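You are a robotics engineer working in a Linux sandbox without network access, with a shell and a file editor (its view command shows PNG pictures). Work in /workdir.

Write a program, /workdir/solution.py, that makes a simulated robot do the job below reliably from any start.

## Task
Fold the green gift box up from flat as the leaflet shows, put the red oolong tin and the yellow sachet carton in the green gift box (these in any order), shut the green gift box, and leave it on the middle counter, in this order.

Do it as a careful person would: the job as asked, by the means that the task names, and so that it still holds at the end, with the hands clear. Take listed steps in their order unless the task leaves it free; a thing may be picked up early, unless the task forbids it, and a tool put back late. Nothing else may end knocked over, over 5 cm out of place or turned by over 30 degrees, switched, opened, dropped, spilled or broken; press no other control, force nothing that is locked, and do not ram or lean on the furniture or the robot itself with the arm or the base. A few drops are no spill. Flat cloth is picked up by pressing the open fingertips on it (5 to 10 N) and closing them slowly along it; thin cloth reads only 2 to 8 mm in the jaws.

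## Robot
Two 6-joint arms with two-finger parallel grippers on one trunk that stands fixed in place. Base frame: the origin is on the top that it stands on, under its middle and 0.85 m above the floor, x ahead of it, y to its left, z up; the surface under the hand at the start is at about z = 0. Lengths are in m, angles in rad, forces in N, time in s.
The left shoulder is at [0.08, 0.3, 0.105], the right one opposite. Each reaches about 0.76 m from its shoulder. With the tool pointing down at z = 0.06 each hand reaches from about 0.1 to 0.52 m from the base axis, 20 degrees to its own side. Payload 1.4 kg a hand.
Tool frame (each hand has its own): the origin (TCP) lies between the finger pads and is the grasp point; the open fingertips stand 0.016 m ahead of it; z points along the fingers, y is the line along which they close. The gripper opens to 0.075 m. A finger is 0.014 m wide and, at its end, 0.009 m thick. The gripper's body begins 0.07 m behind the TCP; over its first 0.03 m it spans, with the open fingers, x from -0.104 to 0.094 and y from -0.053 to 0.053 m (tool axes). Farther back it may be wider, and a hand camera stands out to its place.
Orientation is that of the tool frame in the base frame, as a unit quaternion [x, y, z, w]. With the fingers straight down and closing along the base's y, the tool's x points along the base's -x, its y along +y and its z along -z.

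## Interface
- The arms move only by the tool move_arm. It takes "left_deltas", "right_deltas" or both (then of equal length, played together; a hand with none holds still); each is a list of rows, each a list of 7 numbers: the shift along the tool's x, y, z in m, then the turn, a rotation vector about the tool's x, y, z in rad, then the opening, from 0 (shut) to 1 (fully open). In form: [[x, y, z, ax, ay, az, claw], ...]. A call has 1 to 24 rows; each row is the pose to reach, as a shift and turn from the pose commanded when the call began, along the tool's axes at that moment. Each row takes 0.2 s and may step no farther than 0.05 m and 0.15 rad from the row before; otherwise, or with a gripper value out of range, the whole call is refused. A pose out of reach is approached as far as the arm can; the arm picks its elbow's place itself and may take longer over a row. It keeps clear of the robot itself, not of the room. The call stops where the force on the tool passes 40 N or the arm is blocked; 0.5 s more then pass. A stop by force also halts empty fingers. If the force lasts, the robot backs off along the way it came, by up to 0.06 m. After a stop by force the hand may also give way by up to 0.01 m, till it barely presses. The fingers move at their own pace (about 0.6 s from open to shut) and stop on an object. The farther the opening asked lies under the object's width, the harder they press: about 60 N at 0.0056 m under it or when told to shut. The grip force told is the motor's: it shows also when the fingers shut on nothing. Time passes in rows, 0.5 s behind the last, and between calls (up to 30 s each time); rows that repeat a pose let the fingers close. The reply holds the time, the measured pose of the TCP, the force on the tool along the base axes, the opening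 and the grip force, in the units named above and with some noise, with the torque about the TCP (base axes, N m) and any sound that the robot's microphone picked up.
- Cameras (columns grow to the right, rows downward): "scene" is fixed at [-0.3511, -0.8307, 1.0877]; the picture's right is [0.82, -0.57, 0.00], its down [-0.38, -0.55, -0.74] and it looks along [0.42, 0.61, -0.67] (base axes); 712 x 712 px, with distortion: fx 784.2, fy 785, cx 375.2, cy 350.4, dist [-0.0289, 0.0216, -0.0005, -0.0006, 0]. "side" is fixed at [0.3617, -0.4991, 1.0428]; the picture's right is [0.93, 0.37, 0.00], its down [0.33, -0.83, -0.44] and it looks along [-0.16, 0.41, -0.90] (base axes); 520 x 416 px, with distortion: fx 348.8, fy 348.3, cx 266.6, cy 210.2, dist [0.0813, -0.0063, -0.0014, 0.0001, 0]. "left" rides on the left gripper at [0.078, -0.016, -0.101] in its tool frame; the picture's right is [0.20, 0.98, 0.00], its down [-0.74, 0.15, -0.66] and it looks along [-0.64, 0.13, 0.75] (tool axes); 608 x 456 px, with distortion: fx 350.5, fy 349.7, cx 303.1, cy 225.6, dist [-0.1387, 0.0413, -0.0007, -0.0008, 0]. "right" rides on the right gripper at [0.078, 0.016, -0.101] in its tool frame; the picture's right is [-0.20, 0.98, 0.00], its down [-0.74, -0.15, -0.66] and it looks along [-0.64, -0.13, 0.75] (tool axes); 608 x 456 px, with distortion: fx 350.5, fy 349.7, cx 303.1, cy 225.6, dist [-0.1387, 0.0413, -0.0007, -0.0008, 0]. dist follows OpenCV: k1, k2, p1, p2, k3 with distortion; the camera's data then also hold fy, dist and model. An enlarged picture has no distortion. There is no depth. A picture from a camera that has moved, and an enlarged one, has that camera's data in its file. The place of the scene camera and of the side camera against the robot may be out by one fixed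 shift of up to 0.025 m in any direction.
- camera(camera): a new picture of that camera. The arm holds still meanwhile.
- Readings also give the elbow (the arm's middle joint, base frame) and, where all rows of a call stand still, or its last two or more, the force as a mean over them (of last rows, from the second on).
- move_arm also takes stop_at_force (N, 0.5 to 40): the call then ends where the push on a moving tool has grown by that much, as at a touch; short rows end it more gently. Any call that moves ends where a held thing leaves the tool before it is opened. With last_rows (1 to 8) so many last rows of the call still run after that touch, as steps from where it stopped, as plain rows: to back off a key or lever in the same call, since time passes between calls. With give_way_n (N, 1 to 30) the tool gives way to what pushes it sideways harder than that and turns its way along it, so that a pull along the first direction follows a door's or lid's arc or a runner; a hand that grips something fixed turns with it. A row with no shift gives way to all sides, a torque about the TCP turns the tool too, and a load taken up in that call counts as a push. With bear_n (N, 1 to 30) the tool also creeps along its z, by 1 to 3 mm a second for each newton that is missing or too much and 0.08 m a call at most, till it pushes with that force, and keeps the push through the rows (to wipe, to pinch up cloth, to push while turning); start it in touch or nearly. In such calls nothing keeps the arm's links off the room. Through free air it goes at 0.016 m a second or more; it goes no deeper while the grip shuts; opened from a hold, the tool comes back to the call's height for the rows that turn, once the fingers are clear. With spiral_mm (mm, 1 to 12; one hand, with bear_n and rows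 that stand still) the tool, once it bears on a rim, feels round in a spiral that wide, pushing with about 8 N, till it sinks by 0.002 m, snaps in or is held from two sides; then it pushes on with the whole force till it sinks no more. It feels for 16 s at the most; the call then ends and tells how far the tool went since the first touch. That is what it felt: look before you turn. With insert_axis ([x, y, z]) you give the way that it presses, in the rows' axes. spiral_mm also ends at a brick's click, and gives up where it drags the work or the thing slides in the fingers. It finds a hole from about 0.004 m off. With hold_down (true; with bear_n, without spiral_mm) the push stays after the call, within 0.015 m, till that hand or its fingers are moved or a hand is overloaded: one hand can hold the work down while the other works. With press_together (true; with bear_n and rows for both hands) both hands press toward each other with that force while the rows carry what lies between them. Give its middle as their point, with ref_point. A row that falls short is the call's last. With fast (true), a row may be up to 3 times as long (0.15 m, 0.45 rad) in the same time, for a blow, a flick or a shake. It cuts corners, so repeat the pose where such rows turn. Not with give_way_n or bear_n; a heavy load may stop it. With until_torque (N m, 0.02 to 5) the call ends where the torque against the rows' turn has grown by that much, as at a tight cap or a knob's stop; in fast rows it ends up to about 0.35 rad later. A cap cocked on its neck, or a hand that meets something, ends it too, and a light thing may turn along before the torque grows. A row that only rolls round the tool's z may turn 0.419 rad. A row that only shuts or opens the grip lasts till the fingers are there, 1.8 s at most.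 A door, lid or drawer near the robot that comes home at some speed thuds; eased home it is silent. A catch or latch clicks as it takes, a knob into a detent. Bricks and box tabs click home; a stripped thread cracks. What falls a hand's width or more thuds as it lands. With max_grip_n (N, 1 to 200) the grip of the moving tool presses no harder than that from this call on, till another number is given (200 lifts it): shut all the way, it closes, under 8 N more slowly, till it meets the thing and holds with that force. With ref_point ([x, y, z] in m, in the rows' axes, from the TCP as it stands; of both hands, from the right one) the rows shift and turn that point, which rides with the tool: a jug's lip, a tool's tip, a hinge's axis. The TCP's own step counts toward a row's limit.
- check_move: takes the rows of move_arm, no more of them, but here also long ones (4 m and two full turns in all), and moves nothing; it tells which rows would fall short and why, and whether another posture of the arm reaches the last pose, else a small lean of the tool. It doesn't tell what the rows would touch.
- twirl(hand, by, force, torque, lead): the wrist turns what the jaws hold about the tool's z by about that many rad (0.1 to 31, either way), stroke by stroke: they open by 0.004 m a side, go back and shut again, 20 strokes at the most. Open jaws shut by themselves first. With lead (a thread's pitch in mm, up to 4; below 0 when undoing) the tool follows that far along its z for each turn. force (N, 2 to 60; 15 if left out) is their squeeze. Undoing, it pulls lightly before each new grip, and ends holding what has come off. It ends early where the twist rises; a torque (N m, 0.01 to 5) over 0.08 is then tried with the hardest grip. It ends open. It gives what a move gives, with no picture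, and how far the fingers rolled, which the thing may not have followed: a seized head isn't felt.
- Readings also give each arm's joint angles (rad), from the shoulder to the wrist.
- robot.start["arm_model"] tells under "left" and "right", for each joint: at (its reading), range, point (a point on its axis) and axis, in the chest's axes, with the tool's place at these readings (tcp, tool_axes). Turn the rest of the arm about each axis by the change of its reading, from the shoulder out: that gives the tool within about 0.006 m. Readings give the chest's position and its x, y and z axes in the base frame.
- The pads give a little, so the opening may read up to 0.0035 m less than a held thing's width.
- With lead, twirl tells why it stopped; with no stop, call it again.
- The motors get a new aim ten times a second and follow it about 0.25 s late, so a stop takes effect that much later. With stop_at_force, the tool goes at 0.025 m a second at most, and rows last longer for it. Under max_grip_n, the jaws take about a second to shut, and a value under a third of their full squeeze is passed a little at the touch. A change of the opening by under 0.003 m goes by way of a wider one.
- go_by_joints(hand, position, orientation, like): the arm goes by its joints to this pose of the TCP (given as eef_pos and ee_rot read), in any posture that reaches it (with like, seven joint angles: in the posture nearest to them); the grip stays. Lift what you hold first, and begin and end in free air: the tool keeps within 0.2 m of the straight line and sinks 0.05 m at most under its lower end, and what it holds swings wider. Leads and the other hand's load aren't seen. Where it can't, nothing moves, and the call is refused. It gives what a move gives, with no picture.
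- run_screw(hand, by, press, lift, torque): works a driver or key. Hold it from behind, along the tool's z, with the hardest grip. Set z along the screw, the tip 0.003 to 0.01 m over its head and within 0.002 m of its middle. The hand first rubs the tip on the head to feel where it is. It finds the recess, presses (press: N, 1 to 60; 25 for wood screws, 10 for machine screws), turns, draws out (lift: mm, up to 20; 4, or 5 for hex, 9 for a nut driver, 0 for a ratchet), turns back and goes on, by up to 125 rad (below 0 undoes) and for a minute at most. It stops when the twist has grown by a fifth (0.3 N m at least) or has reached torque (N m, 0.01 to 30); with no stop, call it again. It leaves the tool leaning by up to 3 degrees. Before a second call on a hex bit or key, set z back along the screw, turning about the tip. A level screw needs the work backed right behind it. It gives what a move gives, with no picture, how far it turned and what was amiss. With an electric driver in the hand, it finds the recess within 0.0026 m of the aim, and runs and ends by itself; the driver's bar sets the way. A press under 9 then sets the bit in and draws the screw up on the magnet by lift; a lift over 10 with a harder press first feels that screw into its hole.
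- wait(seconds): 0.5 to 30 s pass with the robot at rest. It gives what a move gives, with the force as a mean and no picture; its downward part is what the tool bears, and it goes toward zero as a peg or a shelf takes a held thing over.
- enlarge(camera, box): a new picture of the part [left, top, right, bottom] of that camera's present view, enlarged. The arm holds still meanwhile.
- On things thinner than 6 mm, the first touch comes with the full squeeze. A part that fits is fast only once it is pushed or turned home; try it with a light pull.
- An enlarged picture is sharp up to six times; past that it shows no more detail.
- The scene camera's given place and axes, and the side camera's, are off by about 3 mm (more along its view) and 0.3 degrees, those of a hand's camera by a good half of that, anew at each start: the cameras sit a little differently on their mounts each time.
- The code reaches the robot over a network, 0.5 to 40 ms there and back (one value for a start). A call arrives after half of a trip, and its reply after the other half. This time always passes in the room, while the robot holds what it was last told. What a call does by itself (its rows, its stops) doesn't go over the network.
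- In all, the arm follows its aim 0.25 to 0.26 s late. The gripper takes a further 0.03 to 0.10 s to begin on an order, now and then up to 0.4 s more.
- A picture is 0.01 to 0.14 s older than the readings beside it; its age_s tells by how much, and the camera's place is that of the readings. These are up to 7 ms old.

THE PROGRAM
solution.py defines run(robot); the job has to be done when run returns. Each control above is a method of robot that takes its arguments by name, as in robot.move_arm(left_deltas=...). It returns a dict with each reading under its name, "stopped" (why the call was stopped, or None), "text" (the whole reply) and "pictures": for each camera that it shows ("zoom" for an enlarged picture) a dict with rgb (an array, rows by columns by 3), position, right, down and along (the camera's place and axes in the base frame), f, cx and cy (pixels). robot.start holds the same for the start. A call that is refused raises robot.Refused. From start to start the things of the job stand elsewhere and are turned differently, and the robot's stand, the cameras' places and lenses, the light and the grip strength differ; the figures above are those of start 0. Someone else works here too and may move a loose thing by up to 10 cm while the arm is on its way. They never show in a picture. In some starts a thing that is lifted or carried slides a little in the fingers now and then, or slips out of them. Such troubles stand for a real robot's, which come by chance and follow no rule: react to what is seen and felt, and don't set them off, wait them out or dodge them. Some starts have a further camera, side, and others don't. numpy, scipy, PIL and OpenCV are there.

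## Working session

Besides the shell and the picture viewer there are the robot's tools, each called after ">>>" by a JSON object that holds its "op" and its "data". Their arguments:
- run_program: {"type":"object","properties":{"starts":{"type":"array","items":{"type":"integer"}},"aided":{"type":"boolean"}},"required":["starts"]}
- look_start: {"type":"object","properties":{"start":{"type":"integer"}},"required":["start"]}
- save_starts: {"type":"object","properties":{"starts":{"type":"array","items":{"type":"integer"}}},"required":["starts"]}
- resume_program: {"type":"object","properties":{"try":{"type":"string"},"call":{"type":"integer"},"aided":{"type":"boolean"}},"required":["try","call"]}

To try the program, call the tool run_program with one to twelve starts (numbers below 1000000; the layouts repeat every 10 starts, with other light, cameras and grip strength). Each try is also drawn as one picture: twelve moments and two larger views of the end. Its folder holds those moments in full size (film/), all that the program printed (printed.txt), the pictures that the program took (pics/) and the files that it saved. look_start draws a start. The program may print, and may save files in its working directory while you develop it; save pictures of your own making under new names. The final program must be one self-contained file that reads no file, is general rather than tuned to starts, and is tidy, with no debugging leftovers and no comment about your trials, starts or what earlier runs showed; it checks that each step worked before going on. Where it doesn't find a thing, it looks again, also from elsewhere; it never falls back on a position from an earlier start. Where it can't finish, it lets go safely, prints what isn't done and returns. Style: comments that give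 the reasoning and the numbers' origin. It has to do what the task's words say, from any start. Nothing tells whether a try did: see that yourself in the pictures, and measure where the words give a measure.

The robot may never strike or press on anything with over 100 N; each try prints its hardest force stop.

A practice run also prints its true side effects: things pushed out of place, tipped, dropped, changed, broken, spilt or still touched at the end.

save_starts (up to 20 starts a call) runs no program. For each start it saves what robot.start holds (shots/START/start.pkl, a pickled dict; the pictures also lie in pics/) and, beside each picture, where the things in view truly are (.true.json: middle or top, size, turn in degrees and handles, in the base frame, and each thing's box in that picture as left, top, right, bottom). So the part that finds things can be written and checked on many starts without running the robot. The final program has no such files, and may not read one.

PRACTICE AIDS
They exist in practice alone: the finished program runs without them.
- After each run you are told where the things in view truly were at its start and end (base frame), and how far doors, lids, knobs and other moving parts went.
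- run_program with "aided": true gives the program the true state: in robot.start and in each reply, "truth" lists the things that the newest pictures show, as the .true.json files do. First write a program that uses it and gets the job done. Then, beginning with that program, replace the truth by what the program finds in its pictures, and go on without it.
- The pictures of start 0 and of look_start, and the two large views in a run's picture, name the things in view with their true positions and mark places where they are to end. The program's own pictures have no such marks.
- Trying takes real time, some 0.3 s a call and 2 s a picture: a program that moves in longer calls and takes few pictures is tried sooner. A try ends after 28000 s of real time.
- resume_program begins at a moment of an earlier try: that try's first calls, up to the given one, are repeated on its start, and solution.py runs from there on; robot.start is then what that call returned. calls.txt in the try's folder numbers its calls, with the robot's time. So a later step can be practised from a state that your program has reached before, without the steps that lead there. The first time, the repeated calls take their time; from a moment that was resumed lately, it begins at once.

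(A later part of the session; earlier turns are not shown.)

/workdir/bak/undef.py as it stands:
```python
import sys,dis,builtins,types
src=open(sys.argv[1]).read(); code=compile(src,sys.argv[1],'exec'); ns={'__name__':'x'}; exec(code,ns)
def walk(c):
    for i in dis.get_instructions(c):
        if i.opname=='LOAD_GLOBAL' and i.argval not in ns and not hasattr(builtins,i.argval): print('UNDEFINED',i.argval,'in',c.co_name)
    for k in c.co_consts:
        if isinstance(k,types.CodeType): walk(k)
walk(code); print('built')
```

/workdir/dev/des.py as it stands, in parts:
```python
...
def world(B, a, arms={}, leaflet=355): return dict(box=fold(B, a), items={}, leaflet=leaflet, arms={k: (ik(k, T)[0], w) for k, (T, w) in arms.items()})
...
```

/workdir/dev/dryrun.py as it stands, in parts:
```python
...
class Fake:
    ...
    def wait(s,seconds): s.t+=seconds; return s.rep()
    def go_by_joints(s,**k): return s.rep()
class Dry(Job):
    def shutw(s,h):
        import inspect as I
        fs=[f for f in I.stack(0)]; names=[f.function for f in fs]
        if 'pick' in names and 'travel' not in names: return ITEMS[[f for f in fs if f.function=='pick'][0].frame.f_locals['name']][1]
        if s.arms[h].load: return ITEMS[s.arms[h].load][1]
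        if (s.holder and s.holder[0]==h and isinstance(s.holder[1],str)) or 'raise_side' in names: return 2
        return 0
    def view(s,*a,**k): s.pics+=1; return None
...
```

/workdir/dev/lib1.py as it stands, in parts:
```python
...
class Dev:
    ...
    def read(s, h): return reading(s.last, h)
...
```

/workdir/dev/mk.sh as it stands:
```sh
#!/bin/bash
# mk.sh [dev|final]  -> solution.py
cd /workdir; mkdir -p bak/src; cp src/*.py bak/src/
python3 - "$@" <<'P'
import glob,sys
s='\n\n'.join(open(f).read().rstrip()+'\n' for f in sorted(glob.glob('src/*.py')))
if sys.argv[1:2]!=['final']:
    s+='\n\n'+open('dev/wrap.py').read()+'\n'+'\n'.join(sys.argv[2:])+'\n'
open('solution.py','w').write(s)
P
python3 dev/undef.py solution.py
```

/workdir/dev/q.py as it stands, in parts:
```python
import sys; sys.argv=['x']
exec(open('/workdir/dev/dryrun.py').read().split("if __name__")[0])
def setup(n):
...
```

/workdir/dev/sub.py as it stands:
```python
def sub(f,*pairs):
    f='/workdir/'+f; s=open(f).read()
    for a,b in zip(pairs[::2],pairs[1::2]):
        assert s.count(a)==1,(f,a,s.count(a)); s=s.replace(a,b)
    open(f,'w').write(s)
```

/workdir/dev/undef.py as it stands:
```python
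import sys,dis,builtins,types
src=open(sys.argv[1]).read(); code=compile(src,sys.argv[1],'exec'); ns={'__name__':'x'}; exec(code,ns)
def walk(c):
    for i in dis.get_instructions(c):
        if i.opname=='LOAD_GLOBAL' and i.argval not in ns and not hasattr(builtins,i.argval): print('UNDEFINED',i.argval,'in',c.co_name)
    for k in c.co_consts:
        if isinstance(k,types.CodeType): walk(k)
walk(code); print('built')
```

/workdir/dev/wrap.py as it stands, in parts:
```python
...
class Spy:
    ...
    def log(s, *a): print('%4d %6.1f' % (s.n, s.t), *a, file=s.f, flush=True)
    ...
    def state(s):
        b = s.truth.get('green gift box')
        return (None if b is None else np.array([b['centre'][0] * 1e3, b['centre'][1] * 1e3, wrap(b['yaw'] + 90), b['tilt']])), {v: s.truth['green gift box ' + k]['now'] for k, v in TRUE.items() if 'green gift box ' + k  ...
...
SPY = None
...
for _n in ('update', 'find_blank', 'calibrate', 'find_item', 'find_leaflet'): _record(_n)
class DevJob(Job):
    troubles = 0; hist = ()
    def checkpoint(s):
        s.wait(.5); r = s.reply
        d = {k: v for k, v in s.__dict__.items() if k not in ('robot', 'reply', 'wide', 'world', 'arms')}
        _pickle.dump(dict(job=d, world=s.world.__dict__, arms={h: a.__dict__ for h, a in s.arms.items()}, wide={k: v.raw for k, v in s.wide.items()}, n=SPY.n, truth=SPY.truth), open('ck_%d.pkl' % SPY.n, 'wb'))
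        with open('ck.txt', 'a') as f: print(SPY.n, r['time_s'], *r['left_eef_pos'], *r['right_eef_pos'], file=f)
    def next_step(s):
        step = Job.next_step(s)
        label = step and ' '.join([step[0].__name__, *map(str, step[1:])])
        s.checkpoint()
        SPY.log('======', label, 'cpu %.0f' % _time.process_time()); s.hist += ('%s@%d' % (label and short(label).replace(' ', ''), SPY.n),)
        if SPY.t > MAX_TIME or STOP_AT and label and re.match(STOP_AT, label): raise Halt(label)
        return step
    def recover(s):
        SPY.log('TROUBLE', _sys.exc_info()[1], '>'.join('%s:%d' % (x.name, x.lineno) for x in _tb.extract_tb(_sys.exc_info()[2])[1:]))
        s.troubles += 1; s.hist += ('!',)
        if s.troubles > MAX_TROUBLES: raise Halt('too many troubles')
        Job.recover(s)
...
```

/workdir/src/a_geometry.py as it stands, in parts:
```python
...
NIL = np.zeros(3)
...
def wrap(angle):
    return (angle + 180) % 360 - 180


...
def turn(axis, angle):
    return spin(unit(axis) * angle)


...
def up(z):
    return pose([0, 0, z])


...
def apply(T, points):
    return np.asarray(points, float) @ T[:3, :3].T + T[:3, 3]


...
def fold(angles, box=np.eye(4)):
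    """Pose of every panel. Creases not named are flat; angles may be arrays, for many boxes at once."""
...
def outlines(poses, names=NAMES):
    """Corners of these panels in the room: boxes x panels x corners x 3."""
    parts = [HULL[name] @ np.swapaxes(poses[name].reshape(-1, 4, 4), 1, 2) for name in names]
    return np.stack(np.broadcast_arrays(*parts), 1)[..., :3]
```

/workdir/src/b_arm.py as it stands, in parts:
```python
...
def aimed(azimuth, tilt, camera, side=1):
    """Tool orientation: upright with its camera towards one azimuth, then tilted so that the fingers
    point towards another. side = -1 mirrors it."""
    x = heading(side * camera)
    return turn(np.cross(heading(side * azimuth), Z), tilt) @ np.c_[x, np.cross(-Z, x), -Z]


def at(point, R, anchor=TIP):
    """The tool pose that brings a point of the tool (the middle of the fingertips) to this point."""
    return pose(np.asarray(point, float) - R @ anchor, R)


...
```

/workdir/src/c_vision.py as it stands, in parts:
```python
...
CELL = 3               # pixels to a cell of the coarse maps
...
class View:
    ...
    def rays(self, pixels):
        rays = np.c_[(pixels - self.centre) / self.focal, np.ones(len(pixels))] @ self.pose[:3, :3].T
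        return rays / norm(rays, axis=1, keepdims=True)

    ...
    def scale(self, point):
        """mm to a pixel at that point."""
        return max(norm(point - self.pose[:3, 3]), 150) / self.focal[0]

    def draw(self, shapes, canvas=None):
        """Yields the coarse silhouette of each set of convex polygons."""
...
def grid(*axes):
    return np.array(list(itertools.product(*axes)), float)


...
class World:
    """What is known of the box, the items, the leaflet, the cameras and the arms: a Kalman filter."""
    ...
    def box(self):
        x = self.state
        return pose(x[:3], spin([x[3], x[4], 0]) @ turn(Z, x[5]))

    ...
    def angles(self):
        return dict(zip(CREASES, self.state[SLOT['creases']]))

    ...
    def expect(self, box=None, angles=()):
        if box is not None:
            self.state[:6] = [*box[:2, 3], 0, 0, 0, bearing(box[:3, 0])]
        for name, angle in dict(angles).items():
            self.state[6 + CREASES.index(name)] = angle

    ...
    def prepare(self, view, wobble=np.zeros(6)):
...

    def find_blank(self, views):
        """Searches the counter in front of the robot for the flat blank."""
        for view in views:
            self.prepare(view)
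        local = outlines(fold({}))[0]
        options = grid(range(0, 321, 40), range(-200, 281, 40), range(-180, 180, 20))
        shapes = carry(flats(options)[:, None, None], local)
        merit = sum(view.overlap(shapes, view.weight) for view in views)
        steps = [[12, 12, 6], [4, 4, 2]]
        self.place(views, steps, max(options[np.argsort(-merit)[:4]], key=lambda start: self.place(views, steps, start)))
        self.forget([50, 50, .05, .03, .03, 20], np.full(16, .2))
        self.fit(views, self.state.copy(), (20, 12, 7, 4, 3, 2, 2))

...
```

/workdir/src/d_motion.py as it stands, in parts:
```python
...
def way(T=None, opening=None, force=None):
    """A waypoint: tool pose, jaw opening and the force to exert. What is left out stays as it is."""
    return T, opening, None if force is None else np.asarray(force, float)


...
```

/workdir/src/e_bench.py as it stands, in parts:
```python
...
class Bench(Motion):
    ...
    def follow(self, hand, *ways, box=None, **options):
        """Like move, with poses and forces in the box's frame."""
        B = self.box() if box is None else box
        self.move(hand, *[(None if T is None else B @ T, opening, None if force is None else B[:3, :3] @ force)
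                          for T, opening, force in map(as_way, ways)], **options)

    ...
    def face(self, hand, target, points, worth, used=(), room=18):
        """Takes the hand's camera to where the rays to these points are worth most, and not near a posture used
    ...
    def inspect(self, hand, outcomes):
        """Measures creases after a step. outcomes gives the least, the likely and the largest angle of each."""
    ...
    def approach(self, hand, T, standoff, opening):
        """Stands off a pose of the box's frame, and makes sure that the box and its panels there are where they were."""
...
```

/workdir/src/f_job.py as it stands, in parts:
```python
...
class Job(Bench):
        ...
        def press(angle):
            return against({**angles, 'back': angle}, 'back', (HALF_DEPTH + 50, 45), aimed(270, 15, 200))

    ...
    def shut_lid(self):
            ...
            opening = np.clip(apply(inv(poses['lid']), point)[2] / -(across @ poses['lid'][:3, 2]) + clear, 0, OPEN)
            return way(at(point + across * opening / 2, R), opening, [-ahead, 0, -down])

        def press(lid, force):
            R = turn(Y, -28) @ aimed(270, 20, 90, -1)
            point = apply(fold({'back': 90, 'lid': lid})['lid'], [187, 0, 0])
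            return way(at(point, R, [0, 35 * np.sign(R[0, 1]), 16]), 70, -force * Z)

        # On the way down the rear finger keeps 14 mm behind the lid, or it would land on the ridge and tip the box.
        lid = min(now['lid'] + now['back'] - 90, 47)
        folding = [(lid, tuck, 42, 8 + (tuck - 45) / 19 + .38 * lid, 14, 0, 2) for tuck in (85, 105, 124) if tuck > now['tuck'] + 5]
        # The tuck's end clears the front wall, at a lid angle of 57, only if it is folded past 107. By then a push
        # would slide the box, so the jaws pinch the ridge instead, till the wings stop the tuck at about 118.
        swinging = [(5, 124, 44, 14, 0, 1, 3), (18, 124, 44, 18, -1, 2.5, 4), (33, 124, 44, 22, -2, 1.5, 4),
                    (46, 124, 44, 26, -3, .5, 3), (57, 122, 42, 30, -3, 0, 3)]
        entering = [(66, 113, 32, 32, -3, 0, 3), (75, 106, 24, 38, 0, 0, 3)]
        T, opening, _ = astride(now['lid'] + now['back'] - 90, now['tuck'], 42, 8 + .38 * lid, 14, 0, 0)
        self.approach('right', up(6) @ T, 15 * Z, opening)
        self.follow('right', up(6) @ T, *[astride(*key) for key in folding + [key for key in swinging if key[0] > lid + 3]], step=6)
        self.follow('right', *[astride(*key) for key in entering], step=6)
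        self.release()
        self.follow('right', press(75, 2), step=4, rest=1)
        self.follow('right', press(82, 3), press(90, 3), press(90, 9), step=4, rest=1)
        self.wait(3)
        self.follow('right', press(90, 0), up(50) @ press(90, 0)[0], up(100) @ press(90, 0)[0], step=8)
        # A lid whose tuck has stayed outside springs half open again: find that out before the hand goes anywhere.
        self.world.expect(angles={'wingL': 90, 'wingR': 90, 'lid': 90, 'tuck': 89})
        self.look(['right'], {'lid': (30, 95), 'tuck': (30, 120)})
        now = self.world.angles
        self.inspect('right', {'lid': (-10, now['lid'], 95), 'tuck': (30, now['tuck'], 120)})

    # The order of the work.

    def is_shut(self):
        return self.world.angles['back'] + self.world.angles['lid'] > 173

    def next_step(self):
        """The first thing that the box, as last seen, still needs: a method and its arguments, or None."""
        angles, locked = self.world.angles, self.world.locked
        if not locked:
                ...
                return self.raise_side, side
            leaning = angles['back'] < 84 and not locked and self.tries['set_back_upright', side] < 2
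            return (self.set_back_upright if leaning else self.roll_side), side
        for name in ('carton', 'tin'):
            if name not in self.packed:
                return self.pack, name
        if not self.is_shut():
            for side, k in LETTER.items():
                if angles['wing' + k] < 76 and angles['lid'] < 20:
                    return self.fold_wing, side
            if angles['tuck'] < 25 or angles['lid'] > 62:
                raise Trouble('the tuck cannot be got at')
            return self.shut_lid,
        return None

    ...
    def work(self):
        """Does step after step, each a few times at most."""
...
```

```bash
cd /workdir; cat > /tmp/p.py <<'E'
exec(open('/workdir/dev/sub.py').read())
s=open('src/f_job.py').read()
a=s.index("        def press(lid, force):"); b=s.index("        # On the way down the rear finger")
s=s[:a]+s[b:]
a=s.index("        self.follow('right', press(75, 2), step=4, rest=1)"); b=s.index("    # The order of the work.")
s=s[:a]+'''        self.follow('right', self.on_lid(75, 2), step=4, rest=1)
        self.press_home()

    @staticmethod
    def on_lid(lid, force):
        """The front finger of the open jaws on the lid, 25 mm behind the tuck."""
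        R = turn(Y, -28) @ aimed(270, 20, 90, -1)
        point = apply(fold({'back': 90, 'lid': lid})['lid'], [187, 0, 0])
        return way(at(point, R, [0, 35 * np.sign(R[0, 1]), 16]), 70, -force * Z)

    def press_home(self):
        """A lid whose tuck has stayed outside springs half open again, and shows green where the counter should
        be. The hand keeps clear of such a lid till it has seen that there is none."""
        self.follow('right', self.on_lid(82, 3), self.on_lid(90, 3), self.on_lid(90, 9), step=4, rest=1)
        self.wait(3)
        T, _, _ = self.on_lid(90, 0)
        self.follow('right', way(T, force=NIL), up(100) @ T, step=8)
        shut, sprung, used, areas = {'lid': 90, 'tuck': 89}, {'lid': 54, 'tuck': 52}, [], 0
        self.world.expect(angles=sprung)
        points = apply(fold(self.world.angles, self.box())['tuck'], grid((230, 260), range(-60, 61, 20), [0]))
        for _ in range(4):
            areas += self.world.green_beyond([self.view('right')] + [self.view(source, points, 90) for source in self.fixed], shut)
            if areas.sum() > 1500:
                break
            used.append(self.face('right', points.mean(0), points, lambda rays: rays.any(1).sum(), used))
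        if areas[0] < areas[1] / 2:
            self.inspect('right', {'lid': (74, 90, 95), 'tuck': (87, 89, 91)})
        else:
            self.inspect('right', {'lid': (40, 54, 75), 'tuck': (-5, 52, 70)})

    def press_lid(self):
        """Once more, for a lid whose tuck is in but not all the way."""
        self.approach('right', self.on_lid(72, 0)[0], 10 * Z, 70)
        self.press_home()

'''+s[b:]
open('src/f_job.py','w').write(s)
sub('src/f_job.py',"""            if angles['tuck'] < 25 or angles['lid'] > 62:
""","""            if angles['lid'] > 70 and angles['tuck'] > 80:
                return (self.press_lid,) if self.tries['press_lid',] < 2 else None
            if angles['tuck'] < 25 or angles['lid'] > 62:
""","angles['wing' + k] < 76 and angles['lid'] < 20","angles['wing' + k] < (85 if self.tries['fold_wing', side] < 2 else 76) and angles['lid'] < 20",
"return self.world.angles['back'] + self.world.angles['lid'] > 173","return self.world.angles['back'] + self.world.angles['lid'] > 172")
sub('src/c_vision.py','''    def find_blank(self, views):
''','''    def green_beyond(self, views, angles):
        """Of the silhouette that the box would lose with these other angles: the mm2 that are green, and plain."""
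        areas = np.zeros(2)
        for view in views:
            self.prepare(view)
            this, other = (next(view.draw(outlines(fold({**self.angles, **change}, self.box)))) for change in ({}, angles))
            weight = view.weight * this * (1 - cv2.dilate(other, np.ones((3, 3)))) * (CELL * view.scale(self.state[:3])) ** 2
            areas += np.maximum(weight, 0).sum(), np.maximum(-weight, 0).sum()
        return areas

    def find_blank(self, views):
''')
sub('dev/wrap.py',"class DevJob(Job):","""_gb = World.green_beyond
def _gb2(self, views, angles):
    out = _gb(self, views, angles); SPY.log('BEYOND', [_gb(self, [v], angles).round() for v in views]); return out
World.green_beyond = _gb2
class DevJob(Job):""")
sub('dev/dryrun.py',"class Dry(Job):","World.green_beyond=lambda s,v,a: np.array([0,2000.])\nclass Dry(Job):")
E
python3 /tmp/p.py; python3 dev/dryrun.py 3 | cut -c1-170 | tail -26; sed -n '/def shut_lid/,/def on_lid/p' src/f_job.py
```

```text
    right [[41, 23, 74, 71, -14, -47], [65, 4, 108, 37, 2, 4], [49, -7, 118, 74, -18, -102], [28, -1, 118, 47, -28, -58], [79, 22, 75, 65, -4, -10], [72, -5, 106, 67, -14
3 bear | 45s 15c 0p cpu3.2 [133, 41, 6] Wl:leaflet=5 
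3 set_aside carton | 15s 10c 0p cpu1.0 [133, 41, 6] Wr:carton=-5 
3 pull_back | 12s 6c 6p cpu3.7 [89, 59, 8]  
3 lift_tuck | 28s 15c 9p cpu1.9 [89, 59, 8]  
3 lift_tuck | 15s 7c 6p cpu0.7 [89, 59, 8]  
3 raise_lid | 47s 20c 9p cpu1.8 [213, 40, -28]  
3 lift_front | 32s 15c 9p cpu1.4 [213, 40, -28]  
3 lift_front | 27s 9c 6p cpu0.6 [213, 40, -28]  
3 fold_back | 48s 18c 11p cpu2.4 [255, 58, 2] Tr:robot=-6 Wr:lid=-6 Wr:robot=-11 Wr:tuck=-15 Wr:wingR=-10 
3 break_top 1 | 44s 21c 14p cpu4.0 [242, -35, 0] Wl:other_arm=7 Wr:front=7 Wr:lid=7 
3 fold_ear 1 back | 31s 13c 11p cpu3.9 [242, -35, 0] Tr:box=7 Wl:innerL=-0 Wl:wingL=6 Wr:front=7 Wr:lid=7 
3 fold_ear 1 front | 15s 6c 6p cpu0.7 [242, -35, 0]  
3 raise_side 1 | 27s 11c 6p cpu0.9 [242, -35, 0] Tl:box=-4 Wl:tuck=7 Wl:wingL=-5 
3 roll_side 1 | 21s 11c 6p cpu0.8 [242, -35, 0] Tl:box=1 Wl:innerL=-11 Wl:other_arm=-5 Wl:other_hand=5 Wl:tuck=-9 
3 break_top -1 | 47s 22c 14p cpu3.2 [242, 35, 0] Wl:front=7 Wl:lid=7 Wr:other_arm=7 
3 fold_ear -1 back | 32s 13c 11p cpu2.3 [242, 35, 0] Tl:box=3 Wl:front=7 Wl:lid=7 Wr:innerR=-0 Wr:wingR=6 
3 fold_ear -1 front | 17s 6c 6p cpu0.7 [242, 35, 0]  
3 raise_side -1 | 29s 12c 6p cpu0.9 [242, 35, 0] Tr:box=-4 Wr:tuck=7 Wr:wingR=-5 
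3 roll_side -1 | 29s 13c 6p cpu1.4 [242, 35, 0] Tr:box=1 Wr:innerR=-11 Wr:tuck=-9 
3 pack carton | 29s 13c 5p cpu2.0 [242, 35, 0] Wr:carton=-5 
3 pack tin | 25s 11c 5p cpu1.7 [242, 35, 0] Wl:tin=-5 
3 fold_wing 1 | 41s 16c 11p cpu1.6 [235, -20, 0] Wl:wingL=-4 
3 fold_wing -1 | 46s 19c 11p cpu1.8 [235, 20, 0] Wr:wingR=-4 
3 shut_lid | 34s 13c 13p cpu1.5 [245, -28, -20] Wl:tuck=-12 Wl:wingL=-7 Wr:tuck=-8 
3 total 750 s 315 calls 187 pics
    def shut_lid(self):
        """The jaws straddle the ridge between lid and tuck. Pressing down, the front finger folds the tuck under;
        then the hand swings the lid down with the tuck held in, and at last one finger presses it home."""
        to = flat(self.before_leaflet(125, 245), -28, -20)    # turned so that the right wrist has its travel
        if np.any(np.greater(gap(self.box(), to), (15, 6))) and self.world.angles['lid'] < 20:
            if not self.holds('left', 'front wall'):
                self.release()
                self.park('right')
            self.hold_front('left', to, 2)
        self.release()
        if self.world.angles['lid'] < 20:
            self.park('left')
            self.look()
        else:    # on a lid that is half down already, the push on the tuck would slide the box
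            self.park('right')
            self.press_wall(1, at([0, HALF_WIDTH + 2, HEIGHT + CARD], aimed(270, 38, 180)), 12, [4])
        now = self.world.angles

        def astride(lid, tuck, reach, lean, clear, ahead, down):
            poses = fold({'back': 90, 'lid': lid, 'tuck': tuck})
            point, R = apply(poses['tuck'], [LID_END + reach, 0, 0]), turn(Y, lean - lid) @ aimed(270, 24, 90, -1)
            across = R[:, 1] * np.sign(R[0, 1])
            opening = np.clip(apply(inv(poses['lid']), point)[2] / -(across @ poses['lid'][:3, 2]) + clear, 0, OPEN)
            return way(at(point + across * opening / 2, R), opening, [-ahead, 0, -down])

        # On the way down the rear finger keeps 14 mm behind the lid, or it would land on the ridge and tip the box.
        lid = min(now['lid'] + now['back'] - 90, 47)
        folding = [(lid, tuck, 42, 8 + (tuck - 45) / 19 + .38 * lid, 14, 0, 2) for tuck in (85, 105, 124) if tuck > now['tuck'] + 5]
        # The tuck's end clears the front wall, at a lid angle of 57, only if it is folded past 107. By then a push
        # would slide the box, so the jaws pinch the ridge instead, till the wings stop the tuck at about 118.
        swinging = [(5, 124, 44, 14, 0, 1, 3), (18, 124, 44, 18, -1, 2.5, 4), (33, 124, 44, 22, -2, 1.5, 4),
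                    (46, 124, 44, 26, -3, .5, 3), (57, 122, 42, 30, -3, 0, 3)]
        entering = [(66, 113, 32, 32, -3, 0, 3), (75, 106, 24, 38, 0, 0, 3)]
        T, opening, _ = astride(now['lid'] + now['back'] - 90, now['tuck'], 42, 8 + .38 * lid, 14, 0, 0)
        self.approach('right', up(6) @ T, 15 * Z, opening)
        self.follow('right', up(6) @ T, *[astride(*key) for key in folding + [key for key in swinging if key[0] > lid + 3]], step=6)
        self.follow('right', *[astride(*key) for key in entering], step=6)
        self.release()
        self.follow('right', self.on_lid(75, 2), step=4, rest=1)
        self.press_home()

    @staticmethod
    def on_lid(lid, force):
```

```bash
cd /workdir; dev/mk.sh dev "MAX_TROUBLES=4; MAX_TIME=1600"; cp -r src bak/src_087
```

```text
built
```

>>> {"op": "run_program", "data": {"starts": [120,121,122,123,124,125,126,127,128,129], "aided": true}}

```text
start 120: the program ran to its end; ended at 1108 s after 671 calls; force stops 1, the hardest at 42 N; side effects: none; picture: runs/087_start120/film.png
truly, at the start (base frame, m): green gift box middle [0.097, 0.134, 0.002], turned -96.0 degrees; red oolong tin middle [0.303, 0.415, 0.009], turned 27.0 degrees; green gift box inside top [0.101, 0.134, 0.003], turned -96.0 degrees; yellow sachet carton middle [0.279, -0.076, 0.009], turned -88.0 degrees; middle counter top [0.23, 0.12, 0.0], turned -90.0 degrees; gift box leaflet middle [0.501, 0.184, 0.133], turned -90.0 degrees; green gift box left lid wing middle [0.268, 0.211, 0.002], turned to 0.0 degrees (shut 90.0, open 0.0); green gift box tuck flap middle [0.335, 0.11, 0.002], turned to -0.0 degrees (shut 90.0, open 0.0); green gift box left back ear middle [0.187, 0.228, 0.002], turned to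 0.0 degrees (shut 90.0, open 0.0); green gift box lid middle [0.258, 0.118, 0.002], turned to -0.0 degrees (shut 90.0, open 0.0); green gift box back wall middle [0.179, 0.126, 0.002], turned to -0.0 degrees (shut 90.0, open 0.0); green gift box left inner wall middle [0.115, 0.314, 0.002], turned to -0.0 degrees (shut 90.0, open 0.0); green gift box left wall top middle [0.112, 0.281, 0.002], turned to -0.0 degrees (shut 90.0, open 0.0); green gift box left outer wall middle [0.108, 0.247, 0.002], turned to -0.0 degrees (shut 90.0, open 0.0); green gift box right lid wing middle [0.249, 0.024, 0.002], turned to 0.0 degrees (shut 90.0, open 0.0); white cutlery holder middle [0.444, -0.588, 0.317], turned -88.0 degrees
truly, at the end (base frame, m): green gift box middle [0.209, -0.016, 0.002], turned -111.0 degrees; red oolong tin middle [0.22, -0.021, 0.029], turned -112.0 degrees; green gift box inside top [0.213, -0.018, 0.003], turned -111.0 degrees; yellow sachet carton middle [0.221, -0.017, 0.012], turned -112.0 degrees; middle counter top [0.23, 0.12, 0.0], turned -90.0 degrees; gift box leaflet middle [0.501, 0.184, 0.133], turned -90.0 degrees; green gift box left wall top middle [0.238, 0.059, 0.063], turned to 83.2 degrees (shut 90.0, open 0.0); green gift box left outer wall middle [0.239, 0.062, 0.032], turned to 89.6 degrees (shut 90.0, open 0.0); green gift box left front ear middle [0.211, 0.069, 0.031], turned to 89.4 degrees (shut 90.0, open 0.0); green gift box left inner wall middle [0.237, 0.055, 0.034], turned to 96.1 degrees (shut 90.0, open 0.0); green gift box left back ear middle [0.265, 0.048, 0.03], turned to 89.5 degrees (shut 90.0, open 0.0); green gift box left lid wing middle [0.234, 0.051, 0.043], turned to 91.6 degrees (shut 90.0,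 open 0.0); green gift box right back ear middle [0.206, -0.101, 0.03], turned to 89.5 degrees (shut 90.0, open 0.0); white cutlery holder middle [0.444, -0.588, 0.317], turned -88.0 degrees; green gift box right wall top middle [0.179, -0.091, 0.063], turned to 90.7 degrees (shut 90.0, open 0.0); folded tissue middle [0.117, -0.522, 0.001]
truly, parts that move: green gift box left lid wing turns from 90 (shut) to 0 (open) degrees: 0 at the start, -0.7 to 165.3 on the way, 91.6 at the end; green gift box tuck flap turns from 90 (shut) to 0 (open) degrees: -0 at the start, -0 to 140.1 on the way, 94 at the end; green gift box left back ear turns from 90 (shut) to 0 (open) degrees: 0 at the start, -35.8 to 141.2 on the way, 89.5 at the end; green gift box lid turns from 90 (shut) to 0 (open) degrees: -0 at the start, -2.3 to 91.4 on the way, 85.3 at the end; green gift box back wall turns from 90 (shut) to 0 (open) degrees: -0 at the start, -0.1 to 150.4 on the way, 91.3 at the end; green gift box left inner wall turns from 90 (shut) to 0 (open) degrees: -0 at the start, -6.9 to 112.1 on the way, 96.1 at the end; green gift box left wall top turns from 90 (shut) to 0 (open) degrees: -0 at the start, -0 to 98.6 on the way, 83.2 at the end; green gift box left outer wall turns from 90 (shut) to 0 (open) degrees: -0 at the start, -0.4 to 90 on the way, 89.6 at the end
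('shut_lid',): stopped in row 3 (right hand): the force on the tool passed its limit at 42 N (the readings are from after the stop); the commanded pose is now the measured one
27 steps; last ! shut_lid@632 None@668 missing 0 cpu 138 MB 229

start 121: the program ran to its end; ended at 1062 s after 637 calls; force stops 0; side effects: none; picture: runs/087_start121/film.png
truly, at the start (base frame, m): green gift box middle [0.147, 0.045, 0.002], turned -122.0 degrees; red oolong tin middle [0.187, 0.395, 0.009], turned -172.0 degrees; green gift box inside top [0.15, 0.043, 0.003], turned -122.0 degrees; yellow sachet carton middle [0.318, -0.242, 0.009], turned 147.0 degrees; middle counter top [0.23, 0.02, 0.0], turned -90.0 degrees; green gift box tuck flap middle [0.349, -0.082, 0.002], turned to -0.0 degrees (shut 90.0, open 0.0); green gift box right lid wing middle [0.234, -0.121, 0.002], turned to 0.0 degrees (shut 90.0, open 0.0); green gift box left inner wall middle [0.243, 0.198, 0.002], turned to -0.0 degrees (shut 90.0, open 0.0); green gift box lid middle [0.285, -0.042, 0.002], turned to -0.0 degrees (shut 90.0, open 0.0); green gift box left wall top middle [0.226, 0.17, 0.002], turned to -0.0 degrees (shut 90.0, open 0.0); green gift box left front ear middle [0.133, 0.175, 0.002], turned to -0.0 degrees (shut 90.0, open 0.0); green gift box left outer wall middle [0.208, 0.141, 0.002], turned to -0.0 degrees (shut 90.0, open 0.0); green gift box right back ear middle [0.161, -0.085, 0.002], turned to 0.0 degrees (shut 90.0, open 0.0); green gift box left lid wing middle [0.335, 0.038, 0.002], turned to 0.0 degrees (shut 90.0, open 0.0); green gift box back wall middle [0.217, 0.001, 0.002], turned to -0.0 degrees (shut 90.0, open 0.0);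 green gift box left back ear middle [0.27, 0.089, 0.002], turned to 0.0 degrees (shut 90.0, open 0.0)
truly, at the end (base frame, m): green gift box middle [0.242, -0.019, 0.002], turned -108.0 degrees; red oolong tin middle [0.246, -0.029, 0.029], turned 72.0 degrees; green gift box inside top [0.245, -0.02, 0.003], turned -108.0 degrees; yellow sachet carton middle [0.253, -0.013, 0.012], turned -109.0 degrees; middle counter top [0.23, 0.02, 0.0], turned -90.0 degrees; green gift box right back ear middle [0.244, -0.104, 0.03], turned to 89.5 degrees (shut 90.0, open 0.0); green gift box left wall top middle [0.266, 0.057, 0.063], turned to 84.0 degrees (shut 90.0, open 0.0); green gift box right wall top middle [0.217, -0.096, 0.063], turned to 86.7 degrees (shut 90.0, open 0.0); green gift box left front ear middle [0.238, 0.066, 0.031], turned to 89.4 degrees (shut 90.0, open 0.0); green gift box left outer wall middle [0.267, 0.06, 0.032], turned to 89.6 degrees (shut 90.0, open 0.0); green gift box right outer wall middle [0.216, -0.099, 0.032], turned to 89.5 degrees (shut 90.0, open 0.0); green gift box left inner wall middle [0.265, 0.054, 0.034], turned to 95.3 degrees (shut 90.0, open 0.0); green gift box right inner wall middle [0.218, -0.092, 0.033], turned to 92.6 degrees (shut 90.0, open 0.0); green gift box right lid wing middle [0.222, -0.085, 0.038], turned to 99.6 degrees (shut 90.0, open 0.0); green gift box left back ear middle [0.293, 0.048, 0.03], turned to 89.5 degrees (shut 90.0, open 0.0); green gift box left lid wing middle [0.264, 0.047, 0.038], turned to 95.3 degrees (shut 90.0, open 0.0)
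truly, parts that move: green gift box tuck flap turns from 90 (shut) to 0 (open) degrees: -0 at the start, -0 to 115 on the way, 88.2 at the end; green gift box right lid wing turns from 90 (shut) to 0 (open) degrees: 0 at the start, -1.4 to 169.4 on the way, 99.6 at the end; green gift box left inner wall turns from 90 (shut) to 0 (open) degrees: -0 at the start, -7.5 to 113.6 on the way, 95.3 at the end; green gift box lid turns from 90 (shut) to 0 (open) degrees: -0 at the start, -2.4 to 91.4 on the way, 91.4 at the end; green gift box left wall top turns from 90 (shut) to 0 (open) degrees: -0 at the start, -0 to 98.8 on the way, 84 at the end; green gift box left front ear turns from 90 (shut) to 0 (open) degrees: -0 at the start, -15.3 to 138.9 on the way, 89.4 at the end; green gift box left outer wall turns from 90 (shut) to 0 (open) degrees: -0 at the start, -0.1 to 90 on the way, 89.6 at the end; green gift box right back ear turns from 90 (shut) to 0 (open) degrees: 0 at the start, -37 to 140.3 on the way, 89.5 at the end
25 steps; last fold_w-1@569 shut_lid@598 None@635 missing 0 cpu 137 MB 234

start 122: the program ran to its end; ended at 1053 s after 662 calls; force stops 0; side effects: none; picture: runs/087_start122/film.png
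truly, at the start (base frame, m): green gift box middle [0.115, 0.104, 0.002], turned -89.0 degrees; red oolong tin middle [0.262, 0.338, 0.009], turned 163.0 degrees; green gift box inside top [0.119, 0.104, 0.003], turned -89.0 degrees; yellow sachet carton middle [0.218, -0.121, 0.009], turned -13.0 degrees; middle counter top [0.23, 0.02, 0.0], turned -90.0 degrees; green gift box left lid wing middle [0.276, 0.201, 0.002], turned to 0.0 degrees (shut 90.0, open 0.0); gift box leaflet middle [0.498, 0.1, 0.133], turned -90.0 degrees; green gift box tuck flap middle [0.354, 0.108, 0.002], turned to -0.0 degrees (shut 90.0, open 0.0); green gift box left back ear middle [0.194, 0.208, 0.002], turned to 0.0 degrees (shut 90.0, open 0.0); green gift box lid middle [0.278, 0.107, 0.002], turned to -0.0 degrees (shut 90.0, open 0.0); green gift box back wall middle [0.198, 0.105, 0.002], turned to -0.0 degrees (shut 90.0, open 0.0); green gift box left inner wall middle [0.112, 0.284, 0.002], turned to -0.0 degrees (shut 90.0, open 0.0); green gift box left wall top middle [0.113, 0.251, 0.002], turned to -0.0 degrees (shut 90.0, open 0.0); green gift box left outer wall middle [0.113, 0.218, 0.002], turned to -0.0 degrees (shut 90.0, open 0.0); green gift box right lid wing middle [0.28, 0.013, 0.002], turned to 0.0 degrees (shut 90.0, open 0.0); green gift box right inner wall middle [0.119, -0.077, 0.002], turned to -0.0 degrees (shut 90.0, open 0.0)
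truly, at the end (base frame, m): green gift box middle [0.23, -0.017, 0.002], turned -107.0 degrees; red oolong tin middle [0.244, -0.021, 0.029], turned 73.0 degrees; green gift box inside top [0.234, -0.018, 0.003], turned -107.0 degrees; yellow sachet carton middle [0.246, -0.016, 0.012], turned 73.0 degrees; middle counter top [0.23, 0.02, 0.0], turned -90.0 degrees; green gift box left wall top middle [0.254, 0.06, 0.063], turned to 81.5 degrees (shut 90.0, open 0.0); green gift box right back ear middle [0.234, -0.102, 0.03], turned to 89.5 degrees (shut 90.0, open 0.0); green gift box left outer wall middle [0.255, 0.063, 0.032], turned to 89.6 degrees (shut 90.0, open 0.0); green gift box left front ear middle [0.226, 0.068, 0.031], turned to 89.4 degrees (shut 90.0, open 0.0); green gift box left inner wall middle [0.253, 0.056, 0.034], turned to 97.8 degrees (shut 90.0, open 0.0); green gift box left back ear middle [0.281, 0.051, 0.03], turned to 89.5 degrees (shut 90.0, open 0.0); green gift box left lid wing middle [0.251, 0.05, 0.04], turned to 94.5 degrees (shut 90.0, open 0.0); green gift box right wall top middle [0.207, -0.094, 0.063], turned to 86.3 degrees (shut 90.0, open 0.0); gift box leaflet middle [0.498, 0.1, 0.133], turned -90.0 degrees; green gift box right outer wall middle [0.206, -0.097, 0.032], turned to 89.6 degrees (shut 90.0, open 0.0); green gift box right inner wall middle [0.208, -0.09, 0.033], turned to 93.0 degrees (shut 90.0, open 0.0)
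truly, parts that move: green gift box left lid wing turns from 90 (shut) to 0 (open) degrees: 0 at the start, -0.7 to 167.2 on the way, 94.5 at the end; green gift box tuck flap turns from 90 (shut) to 0 (open) degrees: -0 at the start, -0 to 136 on the way, 90.9 at the end; green gift box left back ear turns from 90 (shut) to 0 (open) degrees: 0 at the start, -26.5 to 144.2 on the way, 89.5 at the end; green gift box lid turns from 90 (shut) to 0 (open) degrees: -0 at the start, -1.3 to 91.4 on the way, 88.7 at the end; green gift box back wall turns from 90 (shut) to 0 (open) degrees: -0 at the start, -0.1 to 147.5 on the way, 91.3 at the end; green gift box left inner wall turns from 90 (shut) to 0 (open) degrees: -0 at the start, -7.8 to 112.7 on the way, 97.8 at the end; green gift box left wall top turns from 90 (shut) to 0 (open) degrees: -0 at the start, -0 to 98.8 on the way, 81.5 at the end; green gift box left outer wall turns from 90 (shut) to 0 (open) degrees: -0 at the start, -0.8 to 90.4 on the way, 89.6 at the end
27 steps; last fold_w-1@611 shut_lid@630 None@661 missing 0 cpu 137 MB 235

start 123: the program ran to its end; ended at 1017 s after 645 calls; force stops 0; side effects: none; picture: runs/087_start123/film.png
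truly, at the start (base frame, m): green gift box middle [0.133, 0.041, 0.002], turned -84.0 degrees; red oolong tin middle [0.328, 0.323, 0.009], turned -174.0 degrees; green gift box inside top [0.137, 0.041, 0.003], turned -84.0 degrees; yellow sachet carton middle [0.315, -0.208, 0.009], turned -25.0 degrees; middle counter top [0.23, 0.02, 0.0], turned -90.0 degrees; gift box leaflet middle [0.498, 0.119, 0.133], turned -90.0 degrees; green gift box left lid wing middle [0.284, 0.152, 0.002], turned to 0.0 degrees (shut 90.0, open 0.0); green gift box tuck flap middle [0.371, 0.067, 0.002], turned to -0.0 degrees (shut 90.0, open 0.0); green gift box left back ear middle [0.202, 0.152, 0.002], turned to 0.0 degrees (shut 90.0, open 0.0); green gift box lid middle [0.294, 0.059, 0.002], turned to -0.0 degrees (shut 90.0, open 0.0); green gift box right lid wing middle [0.305, -0.035, 0.002], turned to 0.0 degrees (shut 90.0, open 0.0); green gift box right inner wall middle [0.153, -0.139, 0.002], turned to -0.0 degrees (shut 90.0, open 0.0); green gift box left inner wall middle [0.113, 0.221, 0.002], turned to -0.0 degrees (shut 90.0, open 0.0); green gift box right back ear middle [0.224, -0.052, 0.002], turned to 0.0 degrees (shut 90.0, open 0.0); green gift box left wall top middle [0.117, 0.188, 0.002], turned to -0.0 degrees (shut 90.0, open 0.0); green gift box back wall middle [0.215, 0.05, 0.002], turned to -0.0 degrees (shut 90.0, open 0.0)
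truly, at the end (base frame, m): green gift box middle [0.223, -0.019, 0.002], turned -109.0 degrees; red oolong tin middle [0.232, -0.025, 0.029], turned 70.0 degrees; green gift box inside top [0.227, -0.02, 0.003], turned -109.0 degrees; yellow sachet carton middle [0.237, -0.02, 0.012], turned 71.0 degrees; middle counter top [0.23, 0.02, 0.0], turned -90.0 degrees; green gift box right back ear middle [0.224, -0.104, 0.03], turned to 89.5 degrees (shut 90.0, open 0.0); green gift box left wall top middle [0.25, 0.057, 0.063], turned to 85.0 degrees (shut 90.0, open 0.0); green gift box left front ear middle [0.222, 0.066, 0.031], turned to 89.4 degrees (shut 90.0, open 0.0); green gift box left outer wall middle [0.251, 0.06, 0.032], turned to 89.6 degrees (shut 90.0, open 0.0); green gift box right wall top middle [0.197, -0.095, 0.063], turned to 90.3 degrees (shut 90.0, open 0.0); green gift box left inner wall middle [0.248, 0.053, 0.033], turned to 94.3 degrees (shut 90.0, open 0.0); gift box leaflet middle [0.498, 0.119, 0.133], turned -90.0 degrees; green gift box right outer wall middle [0.196, -0.098, 0.032], turned to 89.5 degrees (shut 90.0, open 0.0); green gift box left back ear middle [0.276, 0.047, 0.03], turned to 89.5 degrees (shut 90.0, open 0.0); green gift box left lid wing middle [0.247, 0.047, 0.038], turned to 95.4 degrees (shut 90.0, open 0.0); green gift box right inner wall middle [0.198, -0.091, 0.033], turned to 89.0 degrees (shut 90.0, open 0.0)
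truly, parts that move: green gift box left lid wing turns from 90 (shut) to 0 (open) degrees: 0 at the start, -0.5 to 165.3 on the way, 95.4 at the end; green gift box tuck flap turns from 90 (shut) to 0 (open) degrees: -0 at the start, -0 to 130.9 on the way, 88.2 at the end; green gift box left back ear turns from 90 (shut) to 0 (open) degrees: 0 at the start, -29.5 to 142.7 on the way, 89.5 at the end; green gift box lid turns from 90 (shut) to 0 (open) degrees: -0 at the start, -2.1 to 91.4 on the way, 91.4 at the end; green gift box right lid wing turns from 90 (shut) to 0 (open) degrees: 0 at the start, -1.4 to 165.7 on the way, 91.3 at the end; green gift box right inner wall turns from 90 (shut) to 0 (open) degrees: -0 at the start, -7.4 to 110.4 on the way, 89 at the end; green gift box left inner wall turns from 90 (shut) to 0 (open) degrees: -0 at the start, -7.1 to 108.3 on the way, 94.3 at the end; green gift box right back ear turns from 90 (shut) to 0 (open) degrees: 0 at the start, -29.5 to 140.8 on the way, 89.5 at the end
26 steps; last fold_w-1@577 shut_lid@607 None@644 missing 0 cpu 142 MB 232

start 124: the program ran to its end; ended at 1070 s after 663 calls; force stops 0; side effects: none; picture: runs/087_start124/film.png
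truly, at the start (base frame, m): green gift box middle [0.108, 0.108, 0.002], turned -92.0 degrees; red oolong tin middle [0.233, 0.341, 0.009], turned 123.0 degrees; green gift box inside top [0.112, 0.108, 0.003], turned -92.0 degrees; yellow sachet carton middle [0.248, -0.098, 0.009], turned -125.0 degrees; middle counter top [0.23, 0.02, 0.0], turned -90.0 degrees; gift box leaflet middle [0.502, 0.128, 0.133], turned -90.0 degrees; green gift box left lid wing middle [0.273, 0.197, 0.002], turned to 0.0 degrees (shut 90.0, open 0.0); green gift box tuck flap middle [0.347, 0.101, 0.002], turned to -0.0 degrees (shut 90.0, open 0.0); green gift box left back ear middle [0.191, 0.208, 0.002], turned to 0.0 degrees (shut 90.0, open 0.0); green gift box lid middle [0.27, 0.103, 0.002], turned to -0.0 degrees (shut 90.0, open 0.0); green gift box back wall middle [0.19, 0.105, 0.002], turned to -0.0 degrees (shut 90.0, open 0.0); green gift box left inner wall middle [0.113, 0.289, 0.002], turned to -0.0 degrees (shut 90.0, open 0.0); green gift box left wall top middle [0.112, 0.256, 0.002], turned to -0.0 degrees (shut 90.0, open 0.0); green gift box left outer wall middle [0.111, 0.222, 0.002], turned to -0.0 degrees (shut 90.0, open 0.0); green gift box right lid wing middle [0.267, 0.009, 0.002], turned to 0.0 degrees (shut 90.0, open 0.0); green gift box right back ear middle [0.185, 0.003, 0.002], turned to 0.0 degrees (shut 90.0, open 0.0)
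truly, at the end (base frame, m): green gift box middle [0.256, -0.021, 0.002], turned -108.0 degrees; red oolong tin middle [0.262, -0.031, 0.029], turned 73.0 degrees; yellow sachet carton middle [0.266, -0.017, 0.012], turned -108.0 degrees; middle counter top [0.23, 0.02, 0.0], turned -90.0 degrees; green gift box right back ear middle [0.258, -0.106, 0.03], turned to 89.5 degrees (shut 90.0, open 0.0); gift box leaflet middle [0.502, 0.128, 0.133], turned -90.0 degrees; green gift box right wall top middle [0.231, -0.097, 0.063], turned to 84.6 degrees (shut 90.0, open 0.0); green gift box left wall top middle [0.28, 0.056, 0.063], turned to 86.0 degrees (shut 90.0, open 0.0); green gift box left front ear middle [0.252, 0.065, 0.031], turned to 89.4 degrees (shut 90.0, open 0.0); green gift box left outer wall middle [0.281, 0.059, 0.032], turned to 89.6 degrees (shut 90.0, open 0.0); green gift box right outer wall middle [0.23, -0.1, 0.032], turned to 89.6 degrees (shut 90.0, open 0.0); green gift box right inner wall middle [0.232, -0.093, 0.034], turned to 94.7 degrees (shut 90.0, open 0.0); green gift box left inner wall middle [0.279, 0.052, 0.033], turned to 93.3 degrees (shut 90.0, open 0.0); green gift box right lid wing middle [0.236, -0.086, 0.038], turned to 99.2 degrees (shut 90.0, open 0.0); green gift box left back ear middle [0.307, 0.047, 0.03], turned to 89.5 degrees (shut 90.0, open 0.0); green gift box left lid wing middle [0.278, 0.045, 0.038], turned to 96.0 degrees (shut 90.0, open 0.0)
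truly, parts that move: green gift box left lid wing turns from 90 (shut) to 0 (open) degrees: 0 at the start, -0.8 to 166 on the way, 96 at the end; green gift box tuck flap turns from 90 (shut) to 0 (open) degrees: -0 at the start, -0 to 114.5 on the way, 88.2 at the end; green gift box left back ear turns from 90 (shut) to 0 (open) degrees: 0 at the start, -28.1 to 142 on the way, 89.5 at the end; green gift box lid turns from 90 (shut) to 0 (open) degrees: -0 at the start, -1.8 to 91.4 on the way, 91.4 at the end; green gift box back wall turns from 90 (shut) to 0 (open) degrees: -0 at the start, -0.1 to 148.5 on the way, 91.3 at the end; green gift box left inner wall turns from 90 (shut) to 0 (open) degrees: -0 at the start, -7.1 to 111 on the way, 93.3 at the end; green gift box left wall top turns from 90 (shut) to 0 (open) degrees: -0 at the start, -0 to 99 on the way, 86 at the end; green gift box left outer wall turns from 90 (shut) to 0 (open) degrees: -0 at the start, -0.1 to 90.1 on the way, 89.6 at the end
('pack', 'tin'): stopped in row 5 (left hand): the force on the tool changed by as much as was asked; the commanded pose now lies on the row's line, as far along as the tool got
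27 steps; last fold_w-1@617 shut_lid@634 None@662 missing 0 cpu 146 MB 229

start 125: the program ran to its end; ended at 1059 s after 670 calls; force stops 0; side effects: none; picture: runs/087_start125/film.png
truly, at the start (base frame, m): green gift box middle [0.139, 0.029, 0.002], turned -93.0 degrees; red oolong tin middle [0.27, 0.369, 0.009], turned 16.0 degrees; green gift box inside top [0.143, 0.029, 0.003], turned -93.0 degrees; yellow sachet carton middle [0.25, -0.222, 0.009], turned -67.0 degrees; middle counter top [0.23, 0.02, 0.0], turned -90.0 degrees; gift box leaflet middle [0.502, 0.092, 0.133], turned -90.0 degrees; green gift box left lid wing middle [0.307, 0.114, 0.002], turned to 0.0 degrees (shut 90.0, open 0.0); green gift box left back ear middle [0.225, 0.127, 0.002], turned to 0.0 degrees (shut 90.0, open 0.0); green gift box right lid wing middle [0.296, -0.074, 0.002], turned to 0.0 degrees (shut 90.0, open 0.0); green gift box left inner wall middle [0.149, 0.21, 0.002], turned to -0.0 degrees (shut 90.0, open 0.0); green gift box left wall top middle [0.147, 0.177, 0.002], turned to -0.0 degrees (shut 90.0, open 0.0); green gift box tuck flap middle [0.377, 0.016, 0.002], turned to -0.0 degrees (shut 90.0, open 0.0); green gift box right back ear middle [0.213, -0.078, 0.002], turned to 0.0 degrees (shut 90.0, open 0.0); green gift box lid middle [0.301, 0.02, 0.002], turned to -0.0 degrees (shut 90.0, open 0.0); green gift box left outer wall middle [0.145, 0.143, 0.002], turned to -0.0 degrees (shut 90.0, open 0.0); green gift box right inner wall middle [0.128, -0.151, 0.002], turned to -0.0 degrees (shut 90.0, open 0.0)
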